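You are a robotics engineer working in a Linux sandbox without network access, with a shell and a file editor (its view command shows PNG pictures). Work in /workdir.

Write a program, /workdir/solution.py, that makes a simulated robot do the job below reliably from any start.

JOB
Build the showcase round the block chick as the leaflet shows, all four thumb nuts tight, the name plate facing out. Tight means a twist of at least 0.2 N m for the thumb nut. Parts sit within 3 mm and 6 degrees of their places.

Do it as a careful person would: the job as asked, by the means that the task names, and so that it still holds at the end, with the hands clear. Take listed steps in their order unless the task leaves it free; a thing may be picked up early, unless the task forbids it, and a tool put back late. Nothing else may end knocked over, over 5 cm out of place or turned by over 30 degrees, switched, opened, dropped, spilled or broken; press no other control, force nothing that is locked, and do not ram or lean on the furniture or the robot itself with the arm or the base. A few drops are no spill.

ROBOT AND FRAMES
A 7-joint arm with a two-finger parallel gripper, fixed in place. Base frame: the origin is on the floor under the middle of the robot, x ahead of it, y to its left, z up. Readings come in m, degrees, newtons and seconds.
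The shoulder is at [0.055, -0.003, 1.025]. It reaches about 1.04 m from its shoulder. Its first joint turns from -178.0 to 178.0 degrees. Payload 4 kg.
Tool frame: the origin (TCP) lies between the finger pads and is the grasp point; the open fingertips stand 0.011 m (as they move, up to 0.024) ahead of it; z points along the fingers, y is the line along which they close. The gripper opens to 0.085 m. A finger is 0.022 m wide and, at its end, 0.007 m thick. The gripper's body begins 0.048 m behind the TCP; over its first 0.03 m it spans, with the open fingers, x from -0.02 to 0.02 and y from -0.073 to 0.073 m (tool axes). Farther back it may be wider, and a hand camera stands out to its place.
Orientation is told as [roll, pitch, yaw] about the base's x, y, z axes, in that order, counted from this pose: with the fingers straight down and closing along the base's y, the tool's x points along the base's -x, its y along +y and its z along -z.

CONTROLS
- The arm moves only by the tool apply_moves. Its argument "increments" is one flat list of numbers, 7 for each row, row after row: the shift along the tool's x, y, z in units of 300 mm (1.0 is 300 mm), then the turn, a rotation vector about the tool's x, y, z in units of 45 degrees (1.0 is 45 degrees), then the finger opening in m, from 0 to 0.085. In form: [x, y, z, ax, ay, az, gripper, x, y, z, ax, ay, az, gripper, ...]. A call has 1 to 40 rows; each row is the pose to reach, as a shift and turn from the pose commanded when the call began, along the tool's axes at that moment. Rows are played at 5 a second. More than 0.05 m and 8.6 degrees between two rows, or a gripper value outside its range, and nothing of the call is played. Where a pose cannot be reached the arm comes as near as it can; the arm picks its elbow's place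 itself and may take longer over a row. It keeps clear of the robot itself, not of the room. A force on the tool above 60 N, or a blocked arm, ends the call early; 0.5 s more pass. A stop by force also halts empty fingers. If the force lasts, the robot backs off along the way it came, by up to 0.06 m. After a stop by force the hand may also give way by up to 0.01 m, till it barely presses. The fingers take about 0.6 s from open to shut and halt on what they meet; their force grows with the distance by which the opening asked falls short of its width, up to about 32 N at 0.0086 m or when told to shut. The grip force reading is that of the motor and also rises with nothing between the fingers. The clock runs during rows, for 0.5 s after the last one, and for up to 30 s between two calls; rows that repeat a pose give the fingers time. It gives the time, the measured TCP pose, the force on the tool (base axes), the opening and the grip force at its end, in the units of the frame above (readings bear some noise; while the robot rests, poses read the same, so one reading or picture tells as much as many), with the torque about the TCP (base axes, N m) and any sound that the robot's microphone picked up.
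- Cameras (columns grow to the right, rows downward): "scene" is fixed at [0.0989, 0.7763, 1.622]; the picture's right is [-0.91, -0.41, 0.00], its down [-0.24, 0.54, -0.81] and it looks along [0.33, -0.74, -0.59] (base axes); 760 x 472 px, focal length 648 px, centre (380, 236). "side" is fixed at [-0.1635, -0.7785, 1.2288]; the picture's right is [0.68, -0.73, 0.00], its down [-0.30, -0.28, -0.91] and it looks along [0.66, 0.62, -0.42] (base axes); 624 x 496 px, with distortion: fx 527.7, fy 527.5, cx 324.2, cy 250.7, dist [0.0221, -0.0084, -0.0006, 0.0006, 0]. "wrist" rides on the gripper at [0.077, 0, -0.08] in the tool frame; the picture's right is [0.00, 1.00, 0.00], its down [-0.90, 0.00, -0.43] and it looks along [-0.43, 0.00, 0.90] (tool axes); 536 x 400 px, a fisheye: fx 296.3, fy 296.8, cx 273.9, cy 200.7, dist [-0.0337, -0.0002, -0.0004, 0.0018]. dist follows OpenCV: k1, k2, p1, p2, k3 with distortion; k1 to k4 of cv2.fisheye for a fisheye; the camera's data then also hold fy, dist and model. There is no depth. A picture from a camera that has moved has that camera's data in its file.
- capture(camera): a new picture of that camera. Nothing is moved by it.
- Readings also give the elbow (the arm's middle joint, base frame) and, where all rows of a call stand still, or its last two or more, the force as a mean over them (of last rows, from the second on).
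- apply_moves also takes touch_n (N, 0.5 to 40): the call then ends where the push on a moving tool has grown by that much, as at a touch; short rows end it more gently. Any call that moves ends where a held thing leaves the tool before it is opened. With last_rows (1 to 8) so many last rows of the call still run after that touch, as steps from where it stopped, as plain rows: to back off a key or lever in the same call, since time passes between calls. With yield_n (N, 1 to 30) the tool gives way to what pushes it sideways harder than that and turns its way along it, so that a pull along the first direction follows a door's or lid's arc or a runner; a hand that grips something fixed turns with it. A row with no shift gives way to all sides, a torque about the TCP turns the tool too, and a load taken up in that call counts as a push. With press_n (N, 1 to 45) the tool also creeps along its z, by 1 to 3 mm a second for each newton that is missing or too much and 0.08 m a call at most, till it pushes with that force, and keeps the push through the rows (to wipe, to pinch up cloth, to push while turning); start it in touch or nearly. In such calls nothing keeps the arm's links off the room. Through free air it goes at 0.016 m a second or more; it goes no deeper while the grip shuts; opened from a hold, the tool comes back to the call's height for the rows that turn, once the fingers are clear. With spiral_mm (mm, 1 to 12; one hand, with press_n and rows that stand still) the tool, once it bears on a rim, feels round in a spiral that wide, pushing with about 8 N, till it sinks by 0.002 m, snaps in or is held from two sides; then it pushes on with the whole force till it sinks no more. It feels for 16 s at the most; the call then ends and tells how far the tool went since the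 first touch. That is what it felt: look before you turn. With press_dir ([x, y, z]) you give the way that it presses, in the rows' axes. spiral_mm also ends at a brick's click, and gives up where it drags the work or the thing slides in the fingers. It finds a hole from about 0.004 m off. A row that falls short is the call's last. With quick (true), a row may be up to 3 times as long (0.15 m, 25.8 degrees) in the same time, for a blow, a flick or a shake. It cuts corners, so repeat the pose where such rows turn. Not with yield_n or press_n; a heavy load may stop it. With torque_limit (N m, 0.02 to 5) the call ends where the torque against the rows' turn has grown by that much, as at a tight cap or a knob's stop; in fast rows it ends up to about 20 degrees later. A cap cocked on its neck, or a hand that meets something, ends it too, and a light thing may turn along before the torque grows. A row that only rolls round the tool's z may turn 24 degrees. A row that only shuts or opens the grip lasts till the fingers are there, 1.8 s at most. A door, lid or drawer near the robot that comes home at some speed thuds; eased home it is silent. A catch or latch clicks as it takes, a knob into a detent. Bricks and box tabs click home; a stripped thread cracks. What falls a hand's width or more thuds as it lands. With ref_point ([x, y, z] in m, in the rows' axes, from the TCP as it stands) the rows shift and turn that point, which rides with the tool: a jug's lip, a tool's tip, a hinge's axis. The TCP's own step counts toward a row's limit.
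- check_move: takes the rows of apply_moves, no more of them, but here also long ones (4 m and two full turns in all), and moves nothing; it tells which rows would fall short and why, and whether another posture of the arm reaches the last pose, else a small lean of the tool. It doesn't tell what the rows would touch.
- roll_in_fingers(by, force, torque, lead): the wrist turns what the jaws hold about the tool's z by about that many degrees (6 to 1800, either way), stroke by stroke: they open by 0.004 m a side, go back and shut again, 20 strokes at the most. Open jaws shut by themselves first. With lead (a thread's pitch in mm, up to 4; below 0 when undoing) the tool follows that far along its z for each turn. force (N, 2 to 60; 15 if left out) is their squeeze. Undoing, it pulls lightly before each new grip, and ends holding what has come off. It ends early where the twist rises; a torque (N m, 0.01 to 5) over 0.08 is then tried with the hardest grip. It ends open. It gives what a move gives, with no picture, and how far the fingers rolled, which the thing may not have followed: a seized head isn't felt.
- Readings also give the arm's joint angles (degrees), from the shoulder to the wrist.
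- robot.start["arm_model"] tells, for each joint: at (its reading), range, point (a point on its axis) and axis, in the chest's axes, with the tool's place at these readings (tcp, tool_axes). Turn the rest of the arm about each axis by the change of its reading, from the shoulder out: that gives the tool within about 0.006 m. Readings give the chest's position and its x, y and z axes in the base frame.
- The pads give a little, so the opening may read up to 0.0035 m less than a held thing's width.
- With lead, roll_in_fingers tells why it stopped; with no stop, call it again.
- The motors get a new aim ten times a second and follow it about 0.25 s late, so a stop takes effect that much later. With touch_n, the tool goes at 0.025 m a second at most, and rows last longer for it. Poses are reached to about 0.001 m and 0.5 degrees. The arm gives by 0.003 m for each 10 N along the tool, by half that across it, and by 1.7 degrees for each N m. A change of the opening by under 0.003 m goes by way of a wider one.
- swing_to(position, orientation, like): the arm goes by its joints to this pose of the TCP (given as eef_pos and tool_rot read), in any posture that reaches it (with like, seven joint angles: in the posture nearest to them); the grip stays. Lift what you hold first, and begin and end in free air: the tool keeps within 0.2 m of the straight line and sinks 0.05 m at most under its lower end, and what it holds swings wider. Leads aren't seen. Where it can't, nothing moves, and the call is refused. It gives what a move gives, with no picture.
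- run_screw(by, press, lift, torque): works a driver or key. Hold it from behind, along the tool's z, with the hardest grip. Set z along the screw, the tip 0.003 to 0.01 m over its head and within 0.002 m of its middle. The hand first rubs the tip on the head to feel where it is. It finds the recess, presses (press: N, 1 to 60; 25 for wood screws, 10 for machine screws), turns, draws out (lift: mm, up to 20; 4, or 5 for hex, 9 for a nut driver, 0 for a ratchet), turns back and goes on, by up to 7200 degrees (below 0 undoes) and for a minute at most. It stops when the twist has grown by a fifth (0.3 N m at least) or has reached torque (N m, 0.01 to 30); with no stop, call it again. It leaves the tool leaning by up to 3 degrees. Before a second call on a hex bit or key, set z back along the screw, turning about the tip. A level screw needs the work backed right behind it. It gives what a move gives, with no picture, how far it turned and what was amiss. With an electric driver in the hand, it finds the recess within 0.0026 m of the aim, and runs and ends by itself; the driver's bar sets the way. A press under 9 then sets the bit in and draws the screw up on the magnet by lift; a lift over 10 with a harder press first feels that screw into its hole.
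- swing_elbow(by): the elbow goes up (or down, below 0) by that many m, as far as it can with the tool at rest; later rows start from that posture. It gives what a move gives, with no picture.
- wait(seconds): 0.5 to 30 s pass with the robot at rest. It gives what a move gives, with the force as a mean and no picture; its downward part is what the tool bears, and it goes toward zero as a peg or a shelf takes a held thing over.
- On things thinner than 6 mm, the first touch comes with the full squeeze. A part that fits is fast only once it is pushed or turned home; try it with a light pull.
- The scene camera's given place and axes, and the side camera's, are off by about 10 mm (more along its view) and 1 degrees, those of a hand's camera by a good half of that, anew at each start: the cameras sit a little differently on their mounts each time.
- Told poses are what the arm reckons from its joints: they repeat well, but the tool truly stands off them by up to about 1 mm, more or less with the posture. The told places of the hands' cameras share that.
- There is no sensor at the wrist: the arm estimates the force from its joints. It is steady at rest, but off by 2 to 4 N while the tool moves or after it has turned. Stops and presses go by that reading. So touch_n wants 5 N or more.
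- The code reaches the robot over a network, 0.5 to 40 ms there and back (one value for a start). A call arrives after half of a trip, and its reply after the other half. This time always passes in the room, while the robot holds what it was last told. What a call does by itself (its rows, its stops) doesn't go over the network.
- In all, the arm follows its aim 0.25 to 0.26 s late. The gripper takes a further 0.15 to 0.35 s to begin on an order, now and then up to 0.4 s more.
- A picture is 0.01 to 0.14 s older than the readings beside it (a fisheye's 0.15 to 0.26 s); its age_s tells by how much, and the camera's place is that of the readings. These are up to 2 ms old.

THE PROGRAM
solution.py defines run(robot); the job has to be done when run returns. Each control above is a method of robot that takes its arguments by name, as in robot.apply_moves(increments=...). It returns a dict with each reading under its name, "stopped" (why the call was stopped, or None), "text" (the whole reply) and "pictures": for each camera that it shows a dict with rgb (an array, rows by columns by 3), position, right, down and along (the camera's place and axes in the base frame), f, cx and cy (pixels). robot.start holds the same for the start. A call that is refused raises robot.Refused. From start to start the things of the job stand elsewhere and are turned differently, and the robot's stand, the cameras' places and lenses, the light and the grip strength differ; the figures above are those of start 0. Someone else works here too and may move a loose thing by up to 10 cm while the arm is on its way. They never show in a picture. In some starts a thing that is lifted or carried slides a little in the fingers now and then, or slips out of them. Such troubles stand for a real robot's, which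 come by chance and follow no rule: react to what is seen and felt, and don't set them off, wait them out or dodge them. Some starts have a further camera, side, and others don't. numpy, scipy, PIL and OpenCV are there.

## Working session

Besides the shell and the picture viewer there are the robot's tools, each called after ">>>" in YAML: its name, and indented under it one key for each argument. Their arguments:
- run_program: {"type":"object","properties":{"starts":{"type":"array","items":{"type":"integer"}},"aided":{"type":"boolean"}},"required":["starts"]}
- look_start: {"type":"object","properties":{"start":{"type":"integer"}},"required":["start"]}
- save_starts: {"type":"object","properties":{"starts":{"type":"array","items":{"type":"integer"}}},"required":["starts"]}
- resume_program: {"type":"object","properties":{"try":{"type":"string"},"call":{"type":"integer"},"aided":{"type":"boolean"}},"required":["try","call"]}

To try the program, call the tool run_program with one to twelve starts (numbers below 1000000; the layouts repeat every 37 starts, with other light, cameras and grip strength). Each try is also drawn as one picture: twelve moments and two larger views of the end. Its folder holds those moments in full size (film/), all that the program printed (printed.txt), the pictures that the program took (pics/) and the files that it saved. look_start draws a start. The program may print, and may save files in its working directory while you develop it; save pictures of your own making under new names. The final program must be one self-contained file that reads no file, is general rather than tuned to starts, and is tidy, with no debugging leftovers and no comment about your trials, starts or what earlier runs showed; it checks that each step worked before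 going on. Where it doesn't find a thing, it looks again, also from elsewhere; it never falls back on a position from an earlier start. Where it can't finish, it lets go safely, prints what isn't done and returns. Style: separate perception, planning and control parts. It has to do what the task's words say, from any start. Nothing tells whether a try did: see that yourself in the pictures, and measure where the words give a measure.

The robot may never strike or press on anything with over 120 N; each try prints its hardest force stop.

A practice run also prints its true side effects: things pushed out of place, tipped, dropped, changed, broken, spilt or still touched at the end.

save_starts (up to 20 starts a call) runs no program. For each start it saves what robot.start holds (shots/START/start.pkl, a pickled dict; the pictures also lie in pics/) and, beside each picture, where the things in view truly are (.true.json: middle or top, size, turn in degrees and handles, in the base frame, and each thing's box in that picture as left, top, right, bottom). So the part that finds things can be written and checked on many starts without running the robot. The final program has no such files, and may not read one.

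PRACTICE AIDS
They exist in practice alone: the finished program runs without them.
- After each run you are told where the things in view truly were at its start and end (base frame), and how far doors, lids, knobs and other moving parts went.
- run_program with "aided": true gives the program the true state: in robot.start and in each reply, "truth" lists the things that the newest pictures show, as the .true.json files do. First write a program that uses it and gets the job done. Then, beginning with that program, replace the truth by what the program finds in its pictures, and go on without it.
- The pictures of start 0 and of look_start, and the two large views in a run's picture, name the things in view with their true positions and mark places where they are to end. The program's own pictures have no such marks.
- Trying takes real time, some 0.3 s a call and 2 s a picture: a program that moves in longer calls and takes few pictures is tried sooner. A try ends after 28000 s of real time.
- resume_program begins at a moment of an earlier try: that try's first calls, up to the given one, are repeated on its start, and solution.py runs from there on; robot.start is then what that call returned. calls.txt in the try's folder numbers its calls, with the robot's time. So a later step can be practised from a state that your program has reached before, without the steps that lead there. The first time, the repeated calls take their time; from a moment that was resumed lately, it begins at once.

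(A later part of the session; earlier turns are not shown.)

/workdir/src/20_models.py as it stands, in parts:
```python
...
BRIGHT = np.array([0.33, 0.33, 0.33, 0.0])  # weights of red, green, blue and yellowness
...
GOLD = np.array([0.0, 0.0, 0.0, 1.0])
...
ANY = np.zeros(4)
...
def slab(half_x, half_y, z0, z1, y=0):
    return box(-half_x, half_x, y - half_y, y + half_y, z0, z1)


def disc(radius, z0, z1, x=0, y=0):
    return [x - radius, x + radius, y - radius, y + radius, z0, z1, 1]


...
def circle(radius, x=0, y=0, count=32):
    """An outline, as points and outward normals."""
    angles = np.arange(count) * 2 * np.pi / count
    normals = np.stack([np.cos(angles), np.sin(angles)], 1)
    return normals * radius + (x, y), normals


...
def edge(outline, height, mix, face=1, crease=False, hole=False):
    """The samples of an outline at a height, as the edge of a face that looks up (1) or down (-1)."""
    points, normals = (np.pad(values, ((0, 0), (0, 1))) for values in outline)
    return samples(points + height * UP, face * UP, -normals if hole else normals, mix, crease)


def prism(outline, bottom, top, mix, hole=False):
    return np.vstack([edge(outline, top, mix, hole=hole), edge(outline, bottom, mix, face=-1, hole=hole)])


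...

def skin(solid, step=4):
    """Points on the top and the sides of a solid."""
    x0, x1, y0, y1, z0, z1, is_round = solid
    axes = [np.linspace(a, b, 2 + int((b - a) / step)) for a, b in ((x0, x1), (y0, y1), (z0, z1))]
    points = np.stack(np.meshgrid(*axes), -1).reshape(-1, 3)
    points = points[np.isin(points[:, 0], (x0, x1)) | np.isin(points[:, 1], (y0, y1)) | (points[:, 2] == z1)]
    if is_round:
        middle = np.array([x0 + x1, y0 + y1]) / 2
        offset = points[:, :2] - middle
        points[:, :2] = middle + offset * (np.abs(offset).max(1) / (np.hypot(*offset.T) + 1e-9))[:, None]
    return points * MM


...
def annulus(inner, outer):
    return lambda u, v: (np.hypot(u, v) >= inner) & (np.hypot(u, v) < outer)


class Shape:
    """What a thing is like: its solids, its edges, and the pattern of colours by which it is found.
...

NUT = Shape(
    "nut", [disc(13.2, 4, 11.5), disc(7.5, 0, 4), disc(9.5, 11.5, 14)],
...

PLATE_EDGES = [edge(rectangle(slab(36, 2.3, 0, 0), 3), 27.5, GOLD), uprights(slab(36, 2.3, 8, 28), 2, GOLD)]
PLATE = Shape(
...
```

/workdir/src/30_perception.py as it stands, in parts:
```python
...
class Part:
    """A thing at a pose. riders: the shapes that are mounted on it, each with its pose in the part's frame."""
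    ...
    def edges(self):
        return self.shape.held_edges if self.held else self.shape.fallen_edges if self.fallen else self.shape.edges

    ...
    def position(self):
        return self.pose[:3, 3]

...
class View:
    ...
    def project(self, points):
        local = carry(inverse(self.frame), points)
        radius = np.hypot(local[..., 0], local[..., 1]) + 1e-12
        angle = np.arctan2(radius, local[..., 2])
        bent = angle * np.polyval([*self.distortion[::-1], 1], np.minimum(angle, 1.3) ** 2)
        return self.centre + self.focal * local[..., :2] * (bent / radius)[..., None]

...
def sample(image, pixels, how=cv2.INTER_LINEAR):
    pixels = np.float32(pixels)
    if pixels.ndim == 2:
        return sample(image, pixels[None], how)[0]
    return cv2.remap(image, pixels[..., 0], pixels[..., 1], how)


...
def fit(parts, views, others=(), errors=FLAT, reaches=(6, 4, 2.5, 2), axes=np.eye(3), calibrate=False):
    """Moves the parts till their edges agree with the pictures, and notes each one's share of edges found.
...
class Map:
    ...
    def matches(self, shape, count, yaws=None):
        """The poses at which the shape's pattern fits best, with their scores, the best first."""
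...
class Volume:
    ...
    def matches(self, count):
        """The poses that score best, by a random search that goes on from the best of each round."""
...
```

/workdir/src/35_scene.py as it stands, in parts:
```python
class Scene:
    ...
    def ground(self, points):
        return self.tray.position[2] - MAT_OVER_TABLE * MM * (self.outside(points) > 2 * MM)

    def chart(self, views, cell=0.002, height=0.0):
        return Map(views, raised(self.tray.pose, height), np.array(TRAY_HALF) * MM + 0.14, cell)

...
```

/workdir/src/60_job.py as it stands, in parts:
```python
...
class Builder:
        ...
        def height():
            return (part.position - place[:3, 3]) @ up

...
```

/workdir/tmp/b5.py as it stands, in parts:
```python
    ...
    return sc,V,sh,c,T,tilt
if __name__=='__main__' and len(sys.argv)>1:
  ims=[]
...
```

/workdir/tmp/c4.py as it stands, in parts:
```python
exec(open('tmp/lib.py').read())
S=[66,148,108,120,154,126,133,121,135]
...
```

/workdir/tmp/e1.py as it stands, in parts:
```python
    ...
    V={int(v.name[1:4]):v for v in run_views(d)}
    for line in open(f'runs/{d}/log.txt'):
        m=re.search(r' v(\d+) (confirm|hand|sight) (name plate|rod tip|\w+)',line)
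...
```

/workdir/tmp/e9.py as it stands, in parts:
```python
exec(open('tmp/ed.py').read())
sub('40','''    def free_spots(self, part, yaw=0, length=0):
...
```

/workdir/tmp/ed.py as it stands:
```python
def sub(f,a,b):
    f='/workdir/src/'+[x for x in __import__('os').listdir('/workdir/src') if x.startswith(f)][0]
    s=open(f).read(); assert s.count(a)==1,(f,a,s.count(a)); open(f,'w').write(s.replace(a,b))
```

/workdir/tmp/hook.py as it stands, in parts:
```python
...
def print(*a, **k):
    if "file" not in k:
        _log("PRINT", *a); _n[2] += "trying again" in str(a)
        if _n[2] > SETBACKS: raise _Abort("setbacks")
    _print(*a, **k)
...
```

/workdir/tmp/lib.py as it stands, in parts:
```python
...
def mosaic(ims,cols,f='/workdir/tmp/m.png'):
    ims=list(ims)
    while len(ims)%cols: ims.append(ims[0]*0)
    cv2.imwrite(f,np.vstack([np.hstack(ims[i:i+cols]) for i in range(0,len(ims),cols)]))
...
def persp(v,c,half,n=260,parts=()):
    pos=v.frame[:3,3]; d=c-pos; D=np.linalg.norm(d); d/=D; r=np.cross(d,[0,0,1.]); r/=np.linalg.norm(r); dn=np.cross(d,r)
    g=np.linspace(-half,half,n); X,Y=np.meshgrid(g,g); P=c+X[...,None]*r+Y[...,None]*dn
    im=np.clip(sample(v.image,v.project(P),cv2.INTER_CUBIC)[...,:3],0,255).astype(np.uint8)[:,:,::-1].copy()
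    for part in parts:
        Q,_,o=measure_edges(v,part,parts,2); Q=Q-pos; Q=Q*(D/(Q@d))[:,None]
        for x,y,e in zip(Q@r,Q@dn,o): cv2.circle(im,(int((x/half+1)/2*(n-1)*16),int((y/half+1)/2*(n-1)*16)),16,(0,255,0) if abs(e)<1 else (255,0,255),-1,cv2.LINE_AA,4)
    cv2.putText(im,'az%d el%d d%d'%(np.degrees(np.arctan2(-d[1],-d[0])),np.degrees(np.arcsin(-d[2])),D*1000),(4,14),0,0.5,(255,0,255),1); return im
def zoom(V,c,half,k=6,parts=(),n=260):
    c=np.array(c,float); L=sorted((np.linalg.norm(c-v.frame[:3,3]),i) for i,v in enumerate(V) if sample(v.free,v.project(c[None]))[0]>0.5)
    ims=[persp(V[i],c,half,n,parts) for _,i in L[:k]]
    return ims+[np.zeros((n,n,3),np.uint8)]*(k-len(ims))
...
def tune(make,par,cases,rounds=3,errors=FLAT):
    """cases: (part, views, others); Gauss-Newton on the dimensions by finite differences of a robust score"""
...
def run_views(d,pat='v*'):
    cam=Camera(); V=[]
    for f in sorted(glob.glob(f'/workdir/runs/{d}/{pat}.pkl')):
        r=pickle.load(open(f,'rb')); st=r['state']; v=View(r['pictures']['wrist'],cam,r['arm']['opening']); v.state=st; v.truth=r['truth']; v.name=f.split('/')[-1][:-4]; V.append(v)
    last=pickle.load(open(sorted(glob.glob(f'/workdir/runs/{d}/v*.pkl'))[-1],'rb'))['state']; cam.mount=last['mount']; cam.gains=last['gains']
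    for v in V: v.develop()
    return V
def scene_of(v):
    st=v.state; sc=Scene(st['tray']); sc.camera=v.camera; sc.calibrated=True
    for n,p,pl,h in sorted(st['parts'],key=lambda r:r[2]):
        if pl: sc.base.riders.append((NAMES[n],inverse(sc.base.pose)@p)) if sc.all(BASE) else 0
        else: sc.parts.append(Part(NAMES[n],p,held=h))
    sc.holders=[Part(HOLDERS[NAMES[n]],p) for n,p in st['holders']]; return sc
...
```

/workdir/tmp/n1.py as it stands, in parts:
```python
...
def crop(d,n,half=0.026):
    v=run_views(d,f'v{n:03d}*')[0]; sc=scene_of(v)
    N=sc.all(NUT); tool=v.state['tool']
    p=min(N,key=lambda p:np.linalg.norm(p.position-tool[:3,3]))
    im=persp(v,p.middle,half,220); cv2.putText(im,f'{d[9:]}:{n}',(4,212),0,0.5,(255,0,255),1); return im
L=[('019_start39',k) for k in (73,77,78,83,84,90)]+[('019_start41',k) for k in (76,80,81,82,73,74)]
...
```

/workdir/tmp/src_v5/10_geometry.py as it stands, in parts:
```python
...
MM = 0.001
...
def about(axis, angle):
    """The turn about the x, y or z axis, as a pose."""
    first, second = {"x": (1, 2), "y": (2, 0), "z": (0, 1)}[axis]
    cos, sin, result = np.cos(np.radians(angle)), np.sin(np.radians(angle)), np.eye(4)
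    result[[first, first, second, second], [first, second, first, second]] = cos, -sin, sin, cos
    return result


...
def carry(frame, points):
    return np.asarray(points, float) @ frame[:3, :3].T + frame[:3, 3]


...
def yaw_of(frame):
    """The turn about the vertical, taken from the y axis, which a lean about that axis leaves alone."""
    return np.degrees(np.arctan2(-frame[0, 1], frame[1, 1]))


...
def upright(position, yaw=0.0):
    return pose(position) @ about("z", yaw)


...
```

```bash
cd /workdir; sed -i 's/^MINT = .*/MINT = np.array([-0.3, 0.6, 0.2, 0.0])/' src/20_models.py; awk '$1>=161 && $1<=328' runs/028_start158/log.txt | cut -c1-215; echo; awk '$1>=481 && $1<=583' runs/028_start158/log.txt | cut -c1-215
```

```text
 161.4 c122 FOUND True nut [489.3 109.3 764.3] y90.0 t180.0 
 161.4 c122 PICK_UP
 161.4 c122 PINCH none 180
 161.4 c122 PINCH tip [-6.3  0.  10.7] lean 180 askew 0 tilt 0 roll 75 open 34
 161.4 c122 GRASP nut lean 180 at [ -6.3   0.  -12.8] open 34
 161.4 c123    > apply 6 {} [488.5 115.4 836.6] [ -0.1   0.1 -89.9] F [-0.8 -1.4 -0.2] Tz -0.04 o34.0 g0.0 J [-17 103  14  44  63] e1.37   
 193.1 c124   v50 confirm nut True q0.65/62 d [ 0.4 -1.2  0. ] 
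 193.1 c125    > apply 2 {} [489.9 114.9 821.8] [ -0.1   0.1 -89.9] F [ 2.5 -2.7 -0.2] Tz 0.07 o34.0 g0.0 J [-16 104  14  42  62] e1.37   
 194.1 c126    > apply 9 {'touch': 8} [489.6 114.4 777.3] [ -0.1   0.1 -89.9] F [-1.9  3.7  0.9] Tz -0.11 o34.0 g0.1 J [-14 106  16  35  61] e1.34   
 196.4 c127    > apply 1 {} [489.6 114.2 777.5] [ -0.1   0.1 -89.9] F [-2.3  3.8  1.1] Tz -0.19 o26.6 g27.0 J [-14 106  16  35  61] e1.34   
 198.0 c127    held 26.6 g27.0
 198.0 c128    > apply 12 {} [489.6 114.3 848. ] [ -0.1   0.1 -89.9] F [-2.5  1.  -0.2] Tz -0.18 o26.6 g27.1 J [-18 103  13  46  63] e1.38   
 200.9 c128 SET DOWN
 205.2 c130   v51 hand nut q0.89/36 n1 tool d[-0.9 -0.2 -0.3] r[-0.   0.1  0. ] 
 205.2 c130    hover [ 483.6 -164.4  764.3] y60.0 t180.0 tool tilt 0 J [-25  36  -6 103   6  42  75]
 209.0 c131    sink to -1.5: 0.2
 211.4 c133 PICK_UP
 211.4 c133 PINCH tip [-4.9  0.   4.7] lean 132 askew 0 tilt 48 roll 111 open 55
 211.4 c133 GRASP nut lean 132 at [ 12.6  -0.  -11. ] open 55
 211.4 c134    > apply 14 {} [ 454.9 -214.3  814.8] [  -0.4   48.3 -120.4] F [ 2.1  1.5 -0.2] Tz 0.25 o54.8 g0.1 J [-23  95 -30  58 135] e1.27   
 241.8 c135   v52 confirm nut True q0.63/67 d [ 0.2  0.  -0. ] 
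 241.8 c136    > apply 2 {} [ 460.8 -204.   804.7] [  -0.4   48.3 -120.4] F [ 2.2  0.7 -0.5] Tz 0.23 o54.8 g0.0 J [-23  96 -31  56 135] e1.27   
 242.8 c137    > apply 9 {'touch': 8} [ 477.8 -175.1  775.2] [   0.3   48.3 -119.9] F [-1.2  0.  -2.1] Tz 0.02 o54.8 g0.1 J [-25  99 -33  49 137] e1.24   
 245.1 c138    > apply 1 {} [ 477.1 -175.8  775.5] [   0.3   48.1 -119.8] F [-0.7 -0.7 -1.4] Tz -0.11 o26.6 g26.7 J [-24  99 -32  49 137] e1.25   
 246.5 c138    held 26.6 g26.7
 246.5 c139    > apply 12 {} [ 477.9 -175.5  845.4] [   0.3   48.1 -119.8] F [-1.9 -0.9 -1.8] Tz -0.41 o26.6 g27.1 J [-26  99 -32  55 131] e1.30   
 249.4 c139 SET DOWN
 257.0 c141   v53 hand nut q0.67/30 n1 tool d[ 2.2 -0.1  0.4] r[-0.  -0.1  0. ] 
 257.0 c141    hover [363.6 -96.3 763.5] y-90.0 t90.0 tool tilt 42 J [-28  46  28 110 -44  75  -6]
 260.5 c142    sink to -1.5: 0.6
 263.4 c144 PICK_UP
 263.4 c144 PINCH tip [-4.3  0.  10.2] lean 56 askew 0 tilt 34 roll 72 open 38
 263.4 c144 GRASP nut lean 56 at [15.2  0.  23.3] open 38
 263.4 c145    > apply 25 {} [364.8 -48.5 924.4] [  -0.3  -34.6 -105.3] F [ 2.1 -1.4 -0.2] Tz 0.01 o38.1 g0.0 J [ -4 115  32  67  36] e1.41   
 298.9 c146    > apply 7 {} [363.1 -40.1 827.9] [ -0.2 -33.9 -90.2] F [ 0.5 -0.7  0.2] Tz 0.31 o38.1 g0.0 J [ -4 128  47  47  25] e1.38   
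 300.9 c147   v54 confirm nut True q0.75/48 d [ 2.   3.1 -0. ] 
 300.9 c148    > apply 2 {} [363.9 -44.7 816.4] [ -0.1 -33.8 -87.6] F [ 0.7 -0.2  0.4] Tz 0.22 o38.1 g0.1 J [ -2 130  52  43  22] e1.37   
 301.8 c149    > apply 10 {'touch': 8} [364.7 -69.8 778.3] [ -0.2 -33.8 -87.6] F [ 0.5 -1.9 -0.4] Tz 0.04 o38.1 g0.1 J [  3 132  61  35  15] e1.35   
 304.3 c150    > apply 1 {} [364.8 -69.8 778.3] [ -0.1 -33.8 -87.6] F [ 0.4 -1.4 -0.5] Tz 0.02 o26.6 g26.8 J [  3 132  61  35  15] e1.35   
 305.7 c150    held 26.6 g26.8
 305.7 c151    > apply 12 {} [364.4 -69.8 849.1] [ -0.1 -33.8 -87.6] F [-1.  -1.5 -1.9] Tz -0.12 o26.6 g26.1 J [ -2 130  50  46  30] e1.40   
 308.6 c151 SET DOWN
 314.0 c153   v55 hand nut q0.47/36 n1 tool d[-0.5  0.1  0.4] r[-0.  -0.1 -0. ] 
 314.0 c153    hover [ 513.6 -164.4  750.3] y-105.0 t0.0 tool tilt 56 J [-62  65 -26  78 -25  73 133]
 314.0 c154    > apply 16 {'touch': 6} [ 510.2 -179.2  776.1] [   0.3   56.4 -104.8] F [ 1.4 -0.4  1.5] Tz 0.28 o26.6 g26.1 J [-26  76 -24  71 135] e1.18 row 16: touch; the commanded pose now lies on the row's line 
 318.1 c154    sink to -1.5: 1.8
 320.6 c156 SEARCH nut [ 513.6 -164.4  750.3] y-105.0 t0.0
 327.2 c162 FOUND False nut [ 514.8 -161.8  750.3] y-90.0 t0.0 
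 327.2 c162 RESULT upright 
 327.2 c162 GRASP nut lean 0 at [ 0.   0.  26.4] open 44

 481.1 c291 FOUND True nut [441.9 104.8 764.3] y90.0 t180.0 
 481.1 c291 PICK_UP
 481.1 c291 PINCH none 180
 481.1 c291 PINCH tip [ 1.5 -0.  11.3] lean 172 askew 0 tilt 8 roll 69 open 32
 481.1 c291 GRASP nut lean 172 at [ -1.7   0.  -12. ] open 32
 481.1 c292    > apply 20 {} [441.4 114.2 835.6] [  0.1  -8.  -89.9] F [-1.5 -0.1 -0.1] Tz 0.09 o31.4 g0.1 J [ 14 111   1  42  70] e1.38   
 515.6 c293   v114 confirm nut False q0.00/0 d [0. 0. 0.] 
 515.6 c294    > apply 2 {} [441.7 113.1 821.1] [  0.1  -8.  -89.9] F [0.9 0.1 0.9] Tz -0.15 o31.4 g0.1 J [ 14 112   0  39  70] e1.38   
 516.6 c295    > apply 10 {'touch': 8} [442.2 106.9 776.4] [  0.1  -8.  -89.9] F [-0.3  0.1  0.1] Tz 0.15 o31.4 g0.0 J [ 12 114   0  32  70] e1.36   
 519.1 c296    > apply 1 {} [442.3 106.9 776.4] [  0.1  -8.  -89.9] F [ 0.3 -0.2 -0.2] Tz 0.13 o25.9 g27.6 J [ 12 114   0  32  70] e1.36   
 520.2 c296    held 25.9 g27.6
 520.2 c297    > apply 12 {} [442.2 106.3 846.2] [  0.1  -8.  -89.9] F [ 0.3 -1.5 -1.3] Tz 0.07 o25.9 g26.7 J [ 14 111   1  43  70] e1.39   
 523.1 c297 SET DOWN
 527.5 c299   v115 hand nut q0.94/31 n1 tool d[-0.5 -0.4 -0.3] r[-0.1  0.2 -0.1] 
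 527.5 c299    hover [ 423.6 -164.4  764.3] y45.0 t180.0 tool tilt 8 J [ -1  34  26 111 -11  41  76]
 531.2 c300    sink to -1.5: 0.4
 534.1 c302 PICK_UP
 534.1 c302 PINCH tip [-5.7  0.   4.1] lean 126 askew 0 tilt 54 roll 108 open 48
 534.1 c302 GRASP nut lean 126 at [13.2 -0.  -9.8] open 48
 534.1 c303    > apply 16 {} [ 379.8 -208.1  808.2] [  -0.2   53.8 -135. ] F [-0.4  1.8 -1.4] Tz -0.11 o48.8 g0.0 J [ -1 114 -56  61 163] e1.29   
 564.4 c304   v116 confirm nut True q0.66/67 d [-1.2 -1.  -0. ] 
 564.4 c305    > apply 2 {} [ 387.4 -199.8  800.4] [  -0.2   53.7 -135. ] F [ 0.  -0.1 -2.4] Tz 0.06 o48.8 g0.0 J [ -1 114 -58  60 164] e1.29   
 565.3 c306    > apply 9 {'touch': 8} [ 413.7 -174.9  773.9] [  -0.2   53.7 -135.4] F [-0.6  3.   0. ] Tz -0.22 o48.8 g0.1 J [ -4 116 -64  54 168] e1.27   
 567.7 c307    > apply 1 {} [ 413.5 -174.8  773.9] [  -0.2   53.7 -135.4] F [-0.1  2.7 -0.8] Tz -0.23 o26.3 g26.2 J [ -4 116 -64  54 168] e1.27   
 569.3 c307    held 26.3 g26.2
 569.3 c308    > apply 11 {} [ 413.2 -175.3  844.2] [  -0.2   53.7 -135.4] F [-0.6  1.5 -1.9] Tz -0.48 o26.3 g26.8 J [ -3 117 -60  59 159] e1.33   
 572.0 c308 SET DOWN
 576.4 c310 REFUSED apply_moves row 1 steps farther than a row can; nothing moved
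 576.4 c310 PRINT nut: row 1 steps farther than a row can; nothing moved; trying again
 576.4 c310 SET DOWN
 577.2 c311 SWING [284.6 263.2 776.8] y90.0 t53.7 [ 392.7 -105.6  963.5] y-156.5 t97.6
 579.3 c313 REFUSED swing_to it found no way there; nothing moved
 579.3 c313 PRINT nut: the arm doesn't get there; trying again
 579.3 c313 SET DOWN
 580.4 c314 SWING [284.6 263.2 776.8] y90.0 t53.7 [ 391.   -98.4 1094.7] y-158.6 t94.7
 582.5 c316 REFUSED swing_to it found no way there; nothing moved
 582.5 c316 PRINT nut: the arm doesn't get there; trying again
 582.5 c316 SET DOWN
```

```bash
cd /workdir; awk '$1>=188 && $1<=273' runs/028_start154/log.txt | cut -c1-200; echo;  awk '$1>=381 && $1<=576' runs/028_start154/log.txt | cut -c1-200; echo; awk '$1>=178 && $1<=225' runs/028_start133/log.txt | cut -c1-200
```

```text
 188.8 c147 FOUND True nut [544.1 179.4 761.5] y135.0 t180.0 
 188.8 c147 PICK_UP
 188.8 c147 PINCH tip [-3.9 -3.9  4.2] lean 127 askew 0 tilt 53 roll 100 open 49
 188.8 c147 GRASP nut lean 127 at [ 9.4  9.4 -9.8] open 49
 188.8 c148    > apply 13 {} [543.9 117.9 806.1] [ -0.6  53.4 -90.7] F [ 1.6 -0.3  2.3] Tz 0.0 o49.1 g0.1 J [-27  94 -37  51 133] e1.24   
 211.4 c149   v57 confirm nut True q0.72/67 d [0.8 0.6 0. ] 
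 211.4 c150    > apply 2 {} [545.1 130.5 798.2] [  0.3  53.5 -89.5] F [ 0.6 -1.3  1.7] Tz -0.14 o49.1 g0.0 J [-27  94 -38  50 134] e1.24   
 212.4 c151    > apply 10 {'touch': 8} [544.8 166.8 771. ] [  0.2  53.6 -90. ] F [-0.7  0.9 -0.1] Tz 0.02 o49.1 g0.0 J [-29  96 -40  43 136] e1.21   
 214.9 c152    > apply 1 {} [544.3 166.8 771.9] [ -0.1  53.8 -90. ] F [-0.8  1.4  3. ] Tz 0.28 o26.8 g37.6 J [-29  96 -40  44 136] e1.21   
 216.5 c152    held 26.8 g37.6
 216.5 c153    > apply 12 {} [544.8 166.9 841.2] [  0.1  53.7 -90. ] F [0.2 1.4 0.9] Tz 0.04 o26.8 g37.6 J [-29  97 -41  49 130] e1.27   
 219.4 c153 SET DOWN
 225.0 c155   v58 hand nut q0.57/37 n1 tool d[ 1.  -0.3  0.1] r[-0.1 -0.2  0.1] 
 225.0 c155    hover [549.4 176.8 760.7] y135.0 t90.0 tool tilt 36 J [ 45  44   6 101  49  44  55]
 228.8 c156    sink to -1.5: 0.8
 231.8 c158 PICK_UP
 231.8 c158 PINCH tip [-3.5 -3.5  9.4] lean 49 askew 0 tilt 41 roll -46 open 54
 231.8 c158 GRASP nut lean 49 at [ 9.1  9.1 24.8] open 54
 231.8 c159    > apply 25 {} [553.9 171.6 921.3] [   0.5  -37.8 -131.5] F [-1.5 -1.4  0.6] Tz 0.15 o54.9 g0.1 J [ 18  32   2 117  30] e1.20   
 265.6 c160 REFUSED apply_moves row 1 steps farther than a row can; nothing moved
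 265.6 c160 PRINT nut: row 1 steps farther than a row can; nothing moved; trying again
 265.6 c160 SEARCH nut [549.4 176.8 760.7] y135.0 t90.0
 265.6 c161    > apply 9 {} [537.  162.7 923.1] [  -0.1   19.9 -131.3] F [-3.3 -1.6  1.3] Tz -0.1 o85.3 g0.1 J [  2 105 -22  38  53] e1.41   
 268.0 c163    > apply 8 {} [625.  181.2 943.7] [  -0.2   -5.1 -176.3] F [-4.1 -1.8  1.2] Tz 0.02 o85.3 g0.0 J [ 23  53 -18  86  -4] e1.30   
 270.2 c165    > apply 7 {} [559.4 168.3 925.7] [ -0.3  10.1 138.8] F [-1.4 -1.8  0.7] Tz -0.15 o85.3 g0.0 J [ 39  87 -16  58 -48] e1.36   
 272.2 c166 FOUND False nut [539.2 176.8 749.5] y-31.5 t56.7 
 272.2 c166 SEARCH nut [539.2 176.8 749.5] y-31.5 t56.7
 272.2 c167    > apply 3 {} [524.7 189.1 923.5] [ -0.4  19.9 138.7] F [-1.5 -1.8  0.9] Tz 0.06 o85.3 g0.1 J [ 46  97  -8  49 -61] e1.37   

 381.4 c252 FOUND True nut [608.8 196.1 761.5] y135.0 t180.0 ERR[-0.2 -0.9 -1.5] TILT180
 381.4 c252 PICK_UP
 381.4 c252 PINCH none 180
 381.4 c252 PINCH tip [ 7.5 -2.  11.7] lean 180 askew 0 tilt 0 roll -49 open 39
 381.4 c252 GRASP nut lean 180 at [  7.5  -2.  -11.8] open 39
 381.4 c253    > apply 7 {} [615.7 192.4 833.5] [  0.1   0.1 150. ] F [ 0.  -0.6 -1.7] Tz 0.03 o39.5 g0.2 J [ 16  72 -14  61 -40] e1.30   
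 414.1 c254   v96 confirm nut True q0.69/67 d [-0.3  0.4  0. ] ERR[-0.5 -0.5 -1.5] TILT180
 414.1 c255    > apply 2 {} [615.2 192.2 819.1] [  0.1   0.1 150. ] F [ 0.  -0.5 -0.7] Tz 0.05 o39.5 g0.0 J [ 16  73 -14  59 -39] e1.29   
 415.1 c256    > apply 10 {'touch': 8} [615.7 192.2 773.2] [  0.2   0.  150. ] F [0.  0.7 0.5] Tz 0.05 o39.5 g0.1 J [ 15  74 -15  54 -39] e1.27   
 417.6 c257    > apply 1 {} [615.8 192.2 773.5] [  0.1   0.  150. ] F [0.  0.5 1. ] Tz 0.11 o26.8 g38.1 J [ 15  74 -15  54 -39] e1.27   
 418.8 c257    held 26.8 g38.1
 418.8 c258    > apply 12 {} [615.5 192.2 831.9] [  0.2   0.1 150. ] F [0.5 1.  0.8] Tz -0.07 o0.0 g30.5 J [ 16  72 -14  60 -40] e1.30 row 11: the held thing left the tool; the commanded pose is   
 421.4 c258 PRINT nut: it slipped out of the fingers; trying again
 421.4 c258 SEARCH nut [608.4 196.4 776.1] y135.0 t179.9
 421.4 c259    > apply 7 {} [591.5 205.5 922.5] [  0.   19.8 149.8] F [ 0.6 -0.5  0.1] Tz -0.11 o85.3 g0.0 J [ 27  86   1  50 -57] e1.36   
 423.3 c261    > apply 8 {} [680.4 215.8 944.7] [  -0.1   -5.  -164.9] F [0.3 0.  0.4] Tz 0.08 o85.3 g0.0 J [  6  23  -5 100  -2] e1.22   
 425.6 c263    > apply 7 {} [614.7 208.  924.8] [   0.   10. -120.] F [ 0.5 -0.3  0. ] Tz 0.04 o85.3 g0.1 J [-8 74 -2 59 42] e1.35   
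 428.4 c265    > apply 3 {} [594.3 175.2 922.1] [   0.3   20.2 -119.8] F [0.6 0.3 0. ] Tz -0.1 o85.3 g0.1 J [-15  90 -10  44  55] e1.38   
 429.7 c267    > apply 8 {} [650.7 207.1 921.2] [  -0.1   -4.9 -165. ] F [0.1 0.  0. ] Tz -0.11 o85.3 g0.0 J [ 7 44 -6 87 -2] e1.27   
 431.9 c269    > apply 7 {} [604.6 197.3 922.2] [  0.   10.1 149.9] F [ 0.3  0.5 -0.6] Tz -0.06 o85.3 g0.0 J [ 23  77  -7  60 -46] e1.35   
 434.6 c270 FOUND True nut [606.3 196.3 761.5] y135.0 t180.0 ERR[-0.7 -0.7 -1.5] TILT180
 434.6 c270 PICK_UP
 434.6 c270 PINCH none 180
 434.6 c270 PINCH tip [-4.6 -1.2  9.2] lean 162 askew 0 tilt 18 roll -70 open 36
 434.6 c270 GRASP nut lean 162 at [  2.5   0.7 -13.1] open 36
 434.6 c271    > apply 11 {} [616.4 177.3 832.1] [  0.1 -18.4 120.1] F [ 0.7 -0.5  0. ] Tz -0.05 o35.6 g0.2 J [ 16  66 -31  73 -53] e1.27   
 467.4 c272   v103 confirm nut True q0.76/67 d [-0.7  0.4  0. ] ERR[-1.5 -0.4 -1.5] TILT180
 467.4 c273    > apply 2 {} [614.3 182.6 817.8] [  0.  -18.3 120.1] F [ 0.9 -0.2  1.2] Tz -0.02 o35.6 g0.1 J [ 16  67 -32  71 -53] e1.27   
 468.4 c274    > apply 10 {'touch': 8} [606.  194.6 774.4] [  0.1 -18.4 120.1] F [ 0.5 -0.8 -1.9] Tz 0.03 o35.6 g0.1 J [ 15  70 -33  65 -52] e1.25   
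 470.9 c275    > apply 1 {} [606.  194.6 775.3] [  0.  -18.4 120.1] F [-1.3  0.6  0.5] Tz -0.13 o26.8 g38.2 J [ 15  70 -33  65 -52] e1.25   
 472.0 c275    held 26.8 g38.2
 472.0 c276    > apply 12 {} [606.3 193.9 844.6] [  0.1 -18.4 120.1] F [ 0.3  1.2 -2.4] Tz 0.01 o26.8 g37.7 J [ 16  67 -31  72 -55] e1.28   
 474.9 c276 SET DOWN
 478.1 c278   v104 hand nut q0.70/27 n1 tool d[-0.6  0.4 -0.3] r[ 0.1 -0.3  0. ] ERR[-1.1  1.2 -0.8] TILT180
 478.1 c278    hover [639.2 193.1 761.5] y135.0 t180.0 tool tilt 18 J [ 16  58  16  59 -32  75 -56]
 481.9 c279    sink to -1.5: 0.5
 484.9 c281 PICK_UP
 484.9 c281 PINCH none 180
 484.9 c281 PINCH tip [ 5.4  0.  11.6] lean 180 askew 0 tilt 0 roll -63 open 41
 484.9 c281 GRASP nut lean 180 at [  5.4   0.  -11.9] open 41
 484.9 c282    > apply 11 {} [642.4 189.2 832.2] [  0.2  -0.1 134.8] F [-0.2  0.6 -0.2] Tz -0.2 o40.8 g0.0 J [ 20  65 -17  65 -52] e1.28   
 517.7 c283   v105 confirm nut False q0.41/66 d [-2.4  0.   0. ] ERR[-0.8  0.1 -1.5] TILT180
 517.7 c283 PRINT nut: it isn't where it was; trying again
 517.7 c283 SEARCH nut [639.2 193.1 761.5] y135.0 t180.0
 517.7 c284    > apply 7 {} [626.2 206.9 922.7] [  0.3  20.2 134.8] F [ 1.4  0.2 -2.3] Tz -0.26 o85.3 g0.0 J [ 32  73  -3  60 -67] e1.32   
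 519.7 c286    > apply 8 {} [695.4 186.9 944.2] [ -0.2  -4.9 179.9] F [ 0.4  0.7 -1. ] Tz -0.1 o85.3 g0.0 J [ 11  20 -11 102 -14] e1.22   
 522.0 c288    > apply 7 {} [647.6 202.5 925.8] [   0.2    9.9 -135. ] F [ 0.5 -0.7 -0.9] Tz -0.2 o85.3 g0.2 J [ 0 69 -5 61 30] e1.34   
 524.1 c290    > apply 3 {} [622.5 175.  923.2] [  -0.2   20.1 -135. ] F [0.4 0.8 0.1] Tz -0.21 o85.3 g0.0 J [ -6  88 -11  42  40] e1.38   
 525.6 c292    > apply 8 {} [685.7 192.6 920.9] [  0.1  -4.9 179.9] F [ 0.   1.5 -0.8] Tz -0.41 o85.3 g0.1 J [ 12  31 -11  94 -13] e1.23   
 527.8 c294    > apply 7 {} [638.6 192.3 922.2] [ -0.1  10.2 135. ] F [ 0.9 -0.4 -2.7] Tz -0.11 o85.3 g0.1 J [ 28  66 -11  67 -58] e1.32   
 529.8 c295 FOUND True nut [639.7 192.  761.5] y135.0 t180.0 ERR[-0.3 -1.  -1.5] TILT180
 529.8 c295 PICK_UP
 529.8 c295 PINCH none 180
 529.8 c295 PINCH tip [0.  6.6 9.2] lean 162 askew 0 tilt 18 roll 23 open 51
 529.8 c295 GRASP nut lean 162 at [ -0.   -0.8 -13.1] open 51
 529.8 c296    > apply 17 {} [652.8 206.2 831.2] [  -0.1  -18.3 -134.8] F [-0.8  1.  -0.5] Tz -0.06 o51.2 g0.1 J [  8  21   0 103  25] e1.15   
 563.7 c297   v112 confirm nut True q0.71/66 d [-0.3 -1.2  0. ] ERR[-0.6 -2.2 -1.5] TILT180
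 563.7 c298    > apply 2 {} [649.7 201.6 817.9] [  -0.1  -18.2 -134.8] F [ 0.9  1.2 -1.3] Tz -0.21 o51.2 g0.1 J [ 8 26  0 99 25] e1.16   
 564.7 c299    > apply 10 {'touch': 8} [639.8 191.5 774.4] [   0.   -18.3 -134.9] F [-0.6  1.2 -0.3] Tz 0.1 o51.2 g0.1 J [ 7 36  0 90 25] e1.16   
 567.3 c300    > apply 1 {} [640.  191.1 775.5] [  -0.2  -18.5 -135.2] F [-0.7 -0.4  2.7] Tz 0.06 o26.8 g37.4 J [ 7 35  0 91 25] e1.16   
 569.1 c300    held 26.8 g37.4
 569.1 c301    > apply 12 {} [640.3 191.3 844.5] [   0.   -18.2 -135.2] F [-0.5  0.1 -0.1] Tz 0.03 o26.8 g37.6 J [ 7 32  1 98 25] e1.19   
 572.0 c301 SET DOWN
 574.1 c303   v113 hand nut best q0.00 n1 NONE
 574.1 c303    hover [639.2 193.1 761.5] y135.0 t180.0 tool tilt 18 J [24 68  7 34  1 95 25]
 574.1 c304    > apply 16 {'touch': 6} [639.2 193.3 816. ] [   0.   -18.4 -134.8] F [-0.8  1.7 -1.2] Tz 0.18 o0.0 g30.9 J [ 7 34  1 94 25] e1.18 row 3: the held thing left the tool; the commanded pose
 575.3 c304 PRINT nut: it slipped out of the fingers; trying again
 575.3 c304 SEARCH nut [638.9 192.9 805.3] y135.2 t179.9

 178.6 c140 FOUND True nut [ 579.4 -313.8  764.1] y89.9 t180.0 
 178.6 c140 PICK_UP
 178.6 c140 PINCH none 180
 178.6 c140 PINCH tip [-0.  -6.7  6.6] lean 180 askew 0 tilt 0 roll 31 open 36
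 178.6 c140 GRASP nut lean 180 at [ -0.   -6.7 -16.9] open 36
 178.6 c141    > apply 8 {} [ 586.  -313.5  840.1] [  -0.1   -0.2 -179.9] F [-0.3 -1.5 -2.9] Tz 0.06 o36.3 g0.0 J [-10  64   9  65  25] e1.28   
 210.8 c142   v53 confirm nut False q0.34/56 d [-1.6  0.2  0. ] 
 210.8 c143    > apply 2 {} [ 586.8 -313.7  826.6] [   0.    -0.1 -179.9] F [-0.7 -1.1 -1.7] Tz -0.02 o36.3 g0.2 J [-10  64   9  63  25] e1.28   
 211.8 c144    > apply 10 {'touch': 8} [ 586.  -314.5  781.1] [   0.    -0.1 -179.9] F [ 0.9 -0.2 -0.7] Tz 0.07 o36.3 g0.1 J [-10  66  10  58  25] e1.26   
 214.3 c145    > apply 1 {} [ 586.  -314.4  780.9] [   0.    -0.1 -179.9] F [ 0.7 -0.1 -0.3] Tz -0.02 o0.0 g24.1 J [-10  66  10  58  25] e1.26   
 215.6 c146    > apply 1 {} [ 586.1 -314.1  781.2] [   0.    -0.1 -179.9] F [1.3 0.3 0. ] Tz -0.03 o36.7 g0.0 J [-10  66  10  58  25] e1.26   
 217.0 c147    > apply 4 {} [ 586.  -313.5  841.1] [   0.    -0.1 -179.9] F [-0.1  0.4 -1.6] Tz -0.18 o36.7 g0.0 J [-10  64   9  65  26] e1.28   
 218.3 c147 PRINT nut: the fingers didn't shut on it; trying again
 218.3 c147 SEARCH nut [ 579.4 -313.8  764.1] y89.9 t180.0
 218.3 c148    > apply 7 {} [ 560.3 -313.9  926. ] [ -0.1  20.3 180. ] F [ 1.3  0.  -0.2] Tz 0.07 o85.1 g0.0 J [-23  86   2  43  35] e1.37   
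 220.2 c150    > apply 8 {} [ 615.3 -356.7  946.5] [  0.1  -5.1 134.8] F [ 0.8 -0.2 -1.1] Tz -0.06 o85.1 g0.0 J [ -2  20   1 102 -12] e1.21   
 222.6 c152    > apply 7 {} [ 578.9 -326.9  928. ] [-0.3 10.1 90.1] F [ 0.3  0.4 -0.6] Tz -0.11 o85.1 g0.2 J [ 11  66   1  66 -60] e1.33   
 224.6 c153 FOUND False nut [ 419.2 -301.8  753. ] y-91.2 t33.0 
 224.6 c153 SEARCH nut [ 419.2 -301.8  753. ] y-91.2 t33.0
 224.6 c154    > apply 5 {} [ 418.8 -281.9  925.1] [ 0.  20.  90.2] F [2.1 0.  1.1] Tz -0.12 o85.1 g0.0 J [ 18 108  16  42 -72] e1.41   
```

```bash
cd /workdir; export OMP_NUM_THREADS=1; for s in 39 41 48 61 70; do grep -B3 "nut: it slipped" runs/019_start$s/log.txt | grep -E "GRASP|left the" | cut -c1-110; done; cat > tmp/c5.py <<'E'
exec(open('tmp/lib.py').read())
ims=[]
for d,ns,c in (('028_start154',(59,60,61),(549,177,761)),('028_start158',(54,),(365,-93,763)),('028_start121',(104,105,106),(398,21,759)),('028_start154',(86,87,88),(382,380,759)),('028_start121',(61,62,63),(327,255,759)),('028_start133',(50,51,52),(579,-314,757)),('028_start149',(39,40,41),(332,347,757))):
    V={int(v.name[1:4]):v for v in run_views(d)}
    for n in ns:
        im=persp(V[n],np.array(c)/1000,0.03,200); cv2.putText(im,f'{d[9:]}:{n}',(4,190),0,0.5,(255,0,255),1); ims.append(im)
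mosaic(ims,7)
E
python3 tmp/c5.py
```

```text
 703.0 c282    > apply 17 {} [ 392.2 -339.5  878.5] [ 0.2  0.5 15.5] F [-1.1 -0.6 -0.8] Tz 0.05 o0.0 g28.5 J [
 803.6 c280    > apply 28 {} [202.9 289.6 941.9] [   0.     0.3 -132.4] F [ 0.7  0.9 -1.3] Tz -0.28 o0.0 g15.8
 800.0 c307    > apply 26 {} [113.4 371.4 942.2] [   0.2    0.4 -119. ] F [ 2.3 -0.6  0.4] Tz -0.16 o0.0 g17.0
 540.5 c303    > apply 26 {} [526.2 263.3 946.2] [ -0.3   0.1 -55. ] F [1.3 0.  0.3] Tz 0.08 o0.0 g18.0 J [-18
 782.8 c336    > apply 29 {} [154.2 535.3 940.3] [  -0.3    0.3 -135. ] F [-0.1  0.4 -0.8] Tz -0.1 o0.0 g33.8 
```

View /workdir/tmp/m.png

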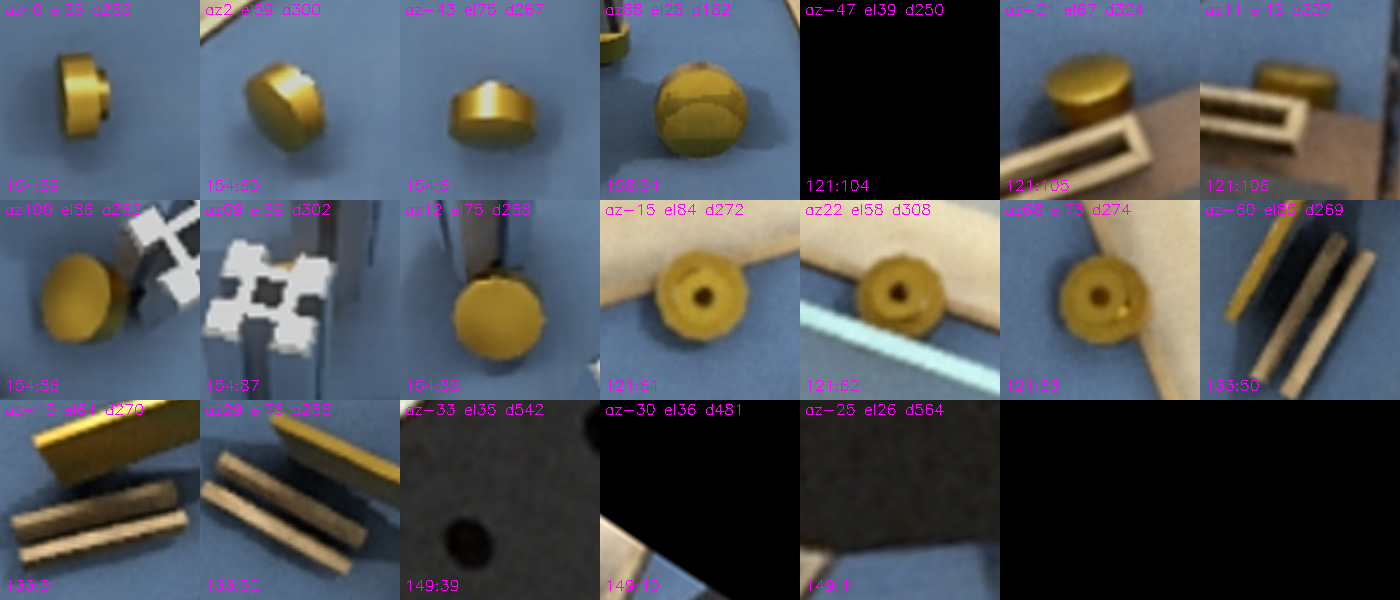

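```bash
cd /workdir; export OMP_NUM_THREADS=1; cp -r src tmp/src_v6; cat > tmp/edit1.py <<'E'
exec(open('tmp/ed.py').read())
s=open('src/20_models.py').read()
a=s.index('NUT = Shape('); b=s.index('PLATE_EDGES')
s=s[:a]+'''NUT_PATTERN = [("gold", 4, 1, annulus(0, 11)), ("gold", 4, -1, annulus(19, 24))]
NUT = Shape(
    "nut", [disc(13.2, 4, 11.5), disc(7.5, 0, 4), disc(9.5, 11.5, 14)],
    [edge(circle(13.8, count=56), 11.5, GOLD), edge(circle(12, count=24), 0, GOLD, face=-1)],
    NUT_PATTERN, repeat=0, agreement=0.45,
    held_edges=[edge(circle(14.4, count=56), 11.5, GOLD), edge(circle(13.3, count=56), 4.5, ANY, face=-1)])
NUT_UPSIDE_DOWN = Shape(
    "nut", [disc(13.2, 0, 10), disc(6.5, 10, 14)],
    [prism(circle(13.6, count=48), 1, 9.5, GOLD), edge(circle(2.5, count=16), 14, BRIGHT, crease=True, hole=True)],
    NUT_PATTERN, repeat=0, agreement=0.45)
NUT_ON_EDGE = Shape(  # its top faces +x
    "nut", [slab(4.5, half, 13.2 - rise, 13.2 + rise) for half, rise in ((3.5, 13.2), (9.3, 9.3), (13.2, 3.5))],
    [tipped(np.vstack([prism(circle(13.5, count=56), -5, 5, GOLD), edge(circle(6.3, count=24), -9, GOLD, face=-1)]), 13.2)],
    NUT_PATTERN, agreement=0.45)
NUTS = (NUT_UPSIDE_DOWN, NUT_ON_EDGE, NUT)

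'''+s[b:]
open('src/20_models.py','w').write(s)
sub('20','''def skin(solid''','''def tipped(edges, height):
    """Edge samples whose z axis is laid along x, at a height."""
    edges[:, :9] = carry(about("y", 90), edges[:, :9].reshape(-1, 3, 3)).reshape(-1, 9)
    edges[:, 2] += height * MM
    return edges


def skin(solid''')
E
python3 tmp/edit1.py; cat > tmp/n2.py <<'E'
exec(open('tmp/lib.py').read())
import re
# every search for a nut in the logs: the views before the FOUND line
def cases(pat):
    for d in sorted(glob.glob('runs/'+pat)):
        d=d[5:]; V=None; c0=None
        for line in open(f'runs/{d}/log.txt'):
            m=re.match(r'\s*[\d.]+ c(\d+) (SEARCH nut|FOUND \w+ nut) \[(.*?)\] y\S+ t(\S+)(.*)',line)
            if not m: continue
            if m[2][0]=='S': c0=int(m[1]); continue
            V=V or run_views(d); W=[v for v in V if c0<v.state['call']<=int(m[1])]
            if W: yield d,W,np.array(m[3].split(),float)/1000,float(m[4]),m[5].strip()
if __name__=='__main__':
  ims=[]
  for pat in sys.argv[1:]:
    for d,W,c,t,rest in cases(pat):
        W=W[:3] if len(W)<7 else W[:13]; sc=scene_of(W[0]); ch=sc.chart(W)
        M=[(s,p) for s,p in ch.matches(NUT,25) if np.linalg.norm(p[:2,3]-c[:2])<0.02]
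        if not M: print(d,'no match',c); continue
        s,p=M[0]; O=[x for x in sc.things if x.shape is not NUT]; out=[]
        for sh,yaws in ((NUT,[0]),(NUT_UPSIDE_DOWN,[0]),(NUT_ON_EDGE,range(0,360,30))):
            R=[]
            for y in yaws:
                q=Part(sh,upright([*p[:2,3],sc.ground(p[:3,3])],y)); fit([q],W,O,(0.01,0.01,1e-5,1e-3,1e-3,20)); R.append(q)
            out.append(max(R,key=lambda q:q.quality))
        im=zoom(W,c+(0,0,.005),0.03,1,n=150)[0]; im[:20]//=4
        cv2.putText(im,'%s s%.2f t%d'%(d[9:],s,t),(2,12),0,0.42,(255,255,255),1); cv2.putText(im,' '.join('%d'%(q.quality*100) for q in out)+' n%d'%len(W),(2,145),0,0.5,(255,255,255),2); ims.append(im)
  mosaic(ims,11)
E
python3 tmp/n2.py '028_*' '019_*' | tail
```

```text
028_start135 no match [0.71 0.39 0.76]
```

View /workdir/tmp/m.png

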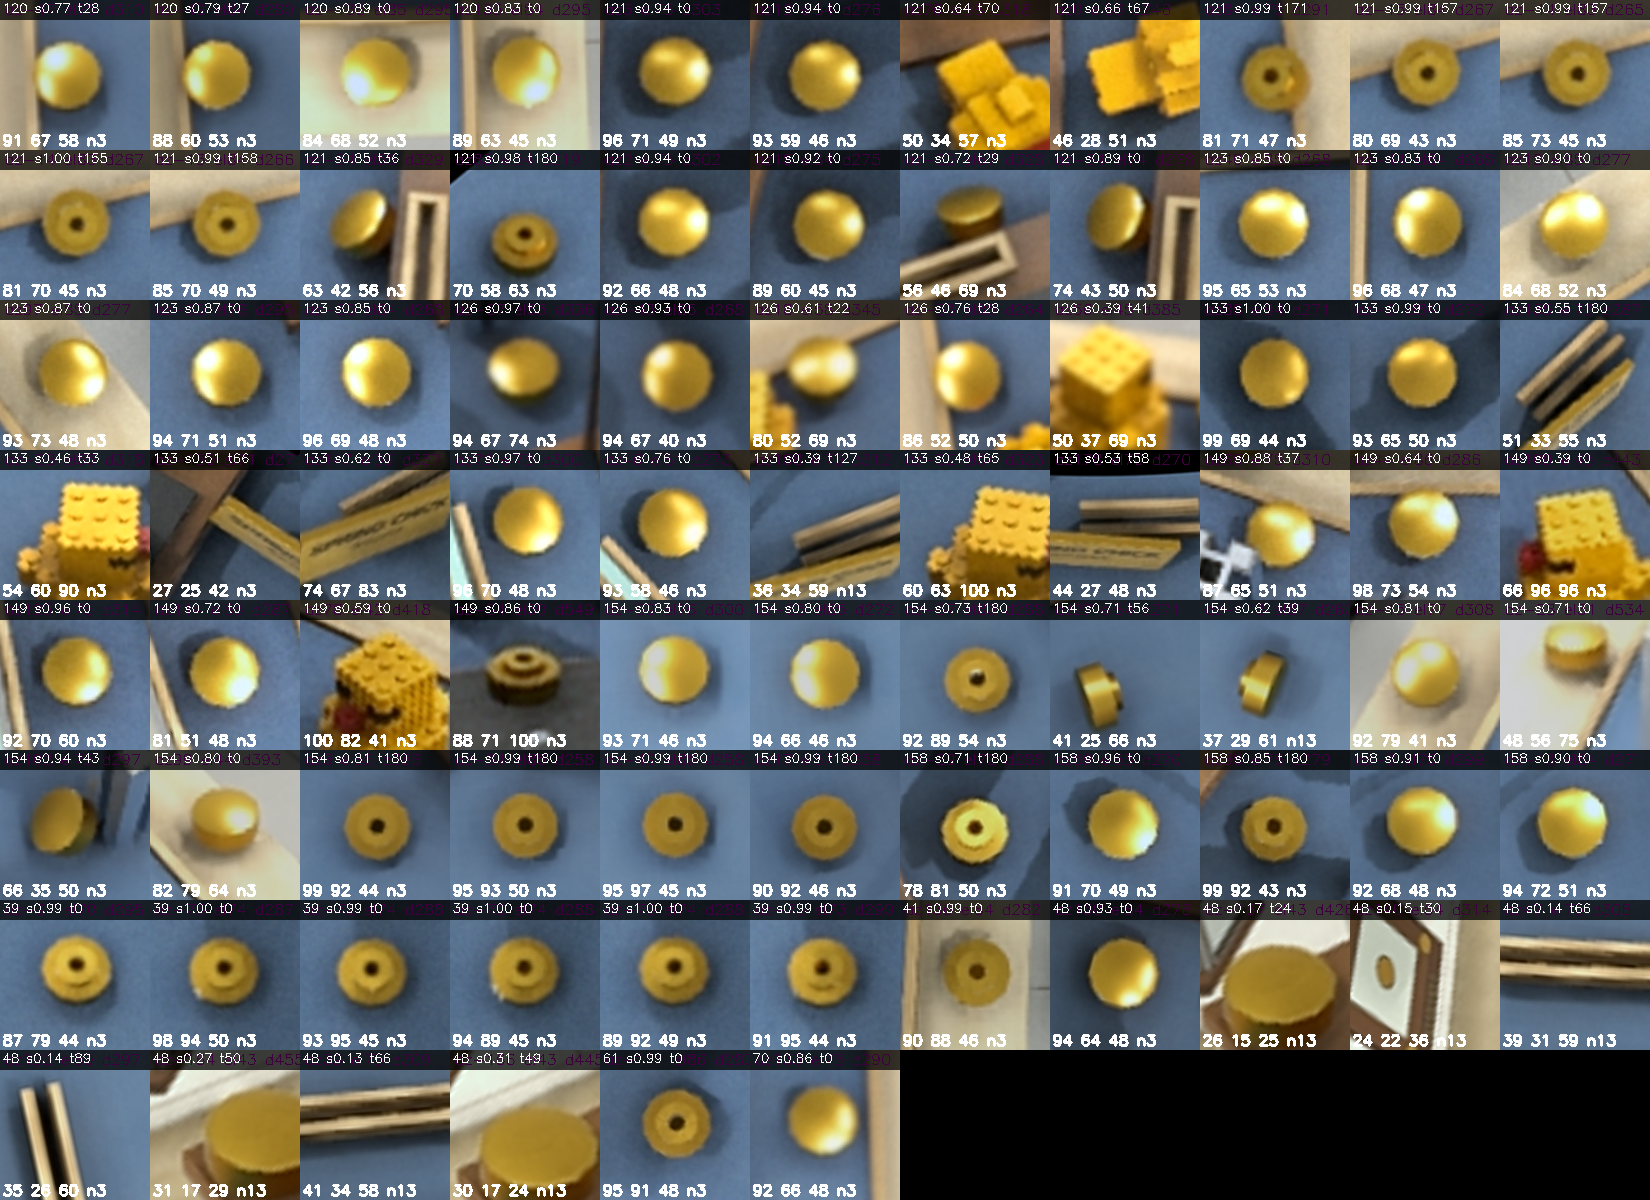

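```bash
cd /workdir; export OMP_NUM_THREADS=1; cat > tmp/n3.py <<'E'
exec(open('tmp/lib.py').read())
V={int(v.name[1:4]):v for v in run_views('028_start154')}; W=[V[n] for n in range(59,72) if sample(V[n].free,V[n].project(np.array([[.549,.177,.761]])))[0]>.5]
sc=scene_of(W[0])
def make(r,a,b,c,d,h):
    return Shape("nut",[slab(4.5, half, 13.2 - rise, 13.2 + rise) for half, rise in ((3.5, 13.2), (9.3, 9.3), (13.2, 3.5))],[tipped(np.vstack([prism(circle(r, count=56), a, b, GOLD), edge(circle(c, count=24), d, GOLD, face=-1)]), h)])
R=[]
for y in range(0,360,30):
    q=Part(NUT_ON_EDGE,upright([.549,.177,sc.tray.position[2]],y)); fit([q],W[:3],[],(0.01,0.01,1e-5,1e-3,1e-3,20)); R.append(q); print(y,round(yaw_of(q.pose)),round(q.quality,2),end='; ')
q=max(R,key=lambda q:q.quality)
par=tune(make,dict(r=13.5,a=-5,b=5,c=6.3,d=-9,h=13.2),[(q,W,[])])
q=Part(make(**par),q.pose); fit([q],W[:3]); print(q.quality,q.position,yaw_of(q.pose))
mosaic(zoom(W,q.middle,0.025,10,[q],300),5)
E
python3 tmp/n3.py
```

```text
0 -28 0.45; 30 -3 0.32; 60 80 0.31; 90 109 0.42; 120 119 0.49; 150 146 0.53; 180 151 0.48; 210 -135 0.31; 240 -98 0.34; 270 -78 0.37; 300 -60 0.46; 330 -36 0.52; start 0.333
0.556 {'r': 12.5, 'a': -7, 'b': 2.75, 'c': 2.3, 'd': -8, 'h': 12.2}
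0.8125 [0.55 0.17 0.75] 134.50527307430815
```

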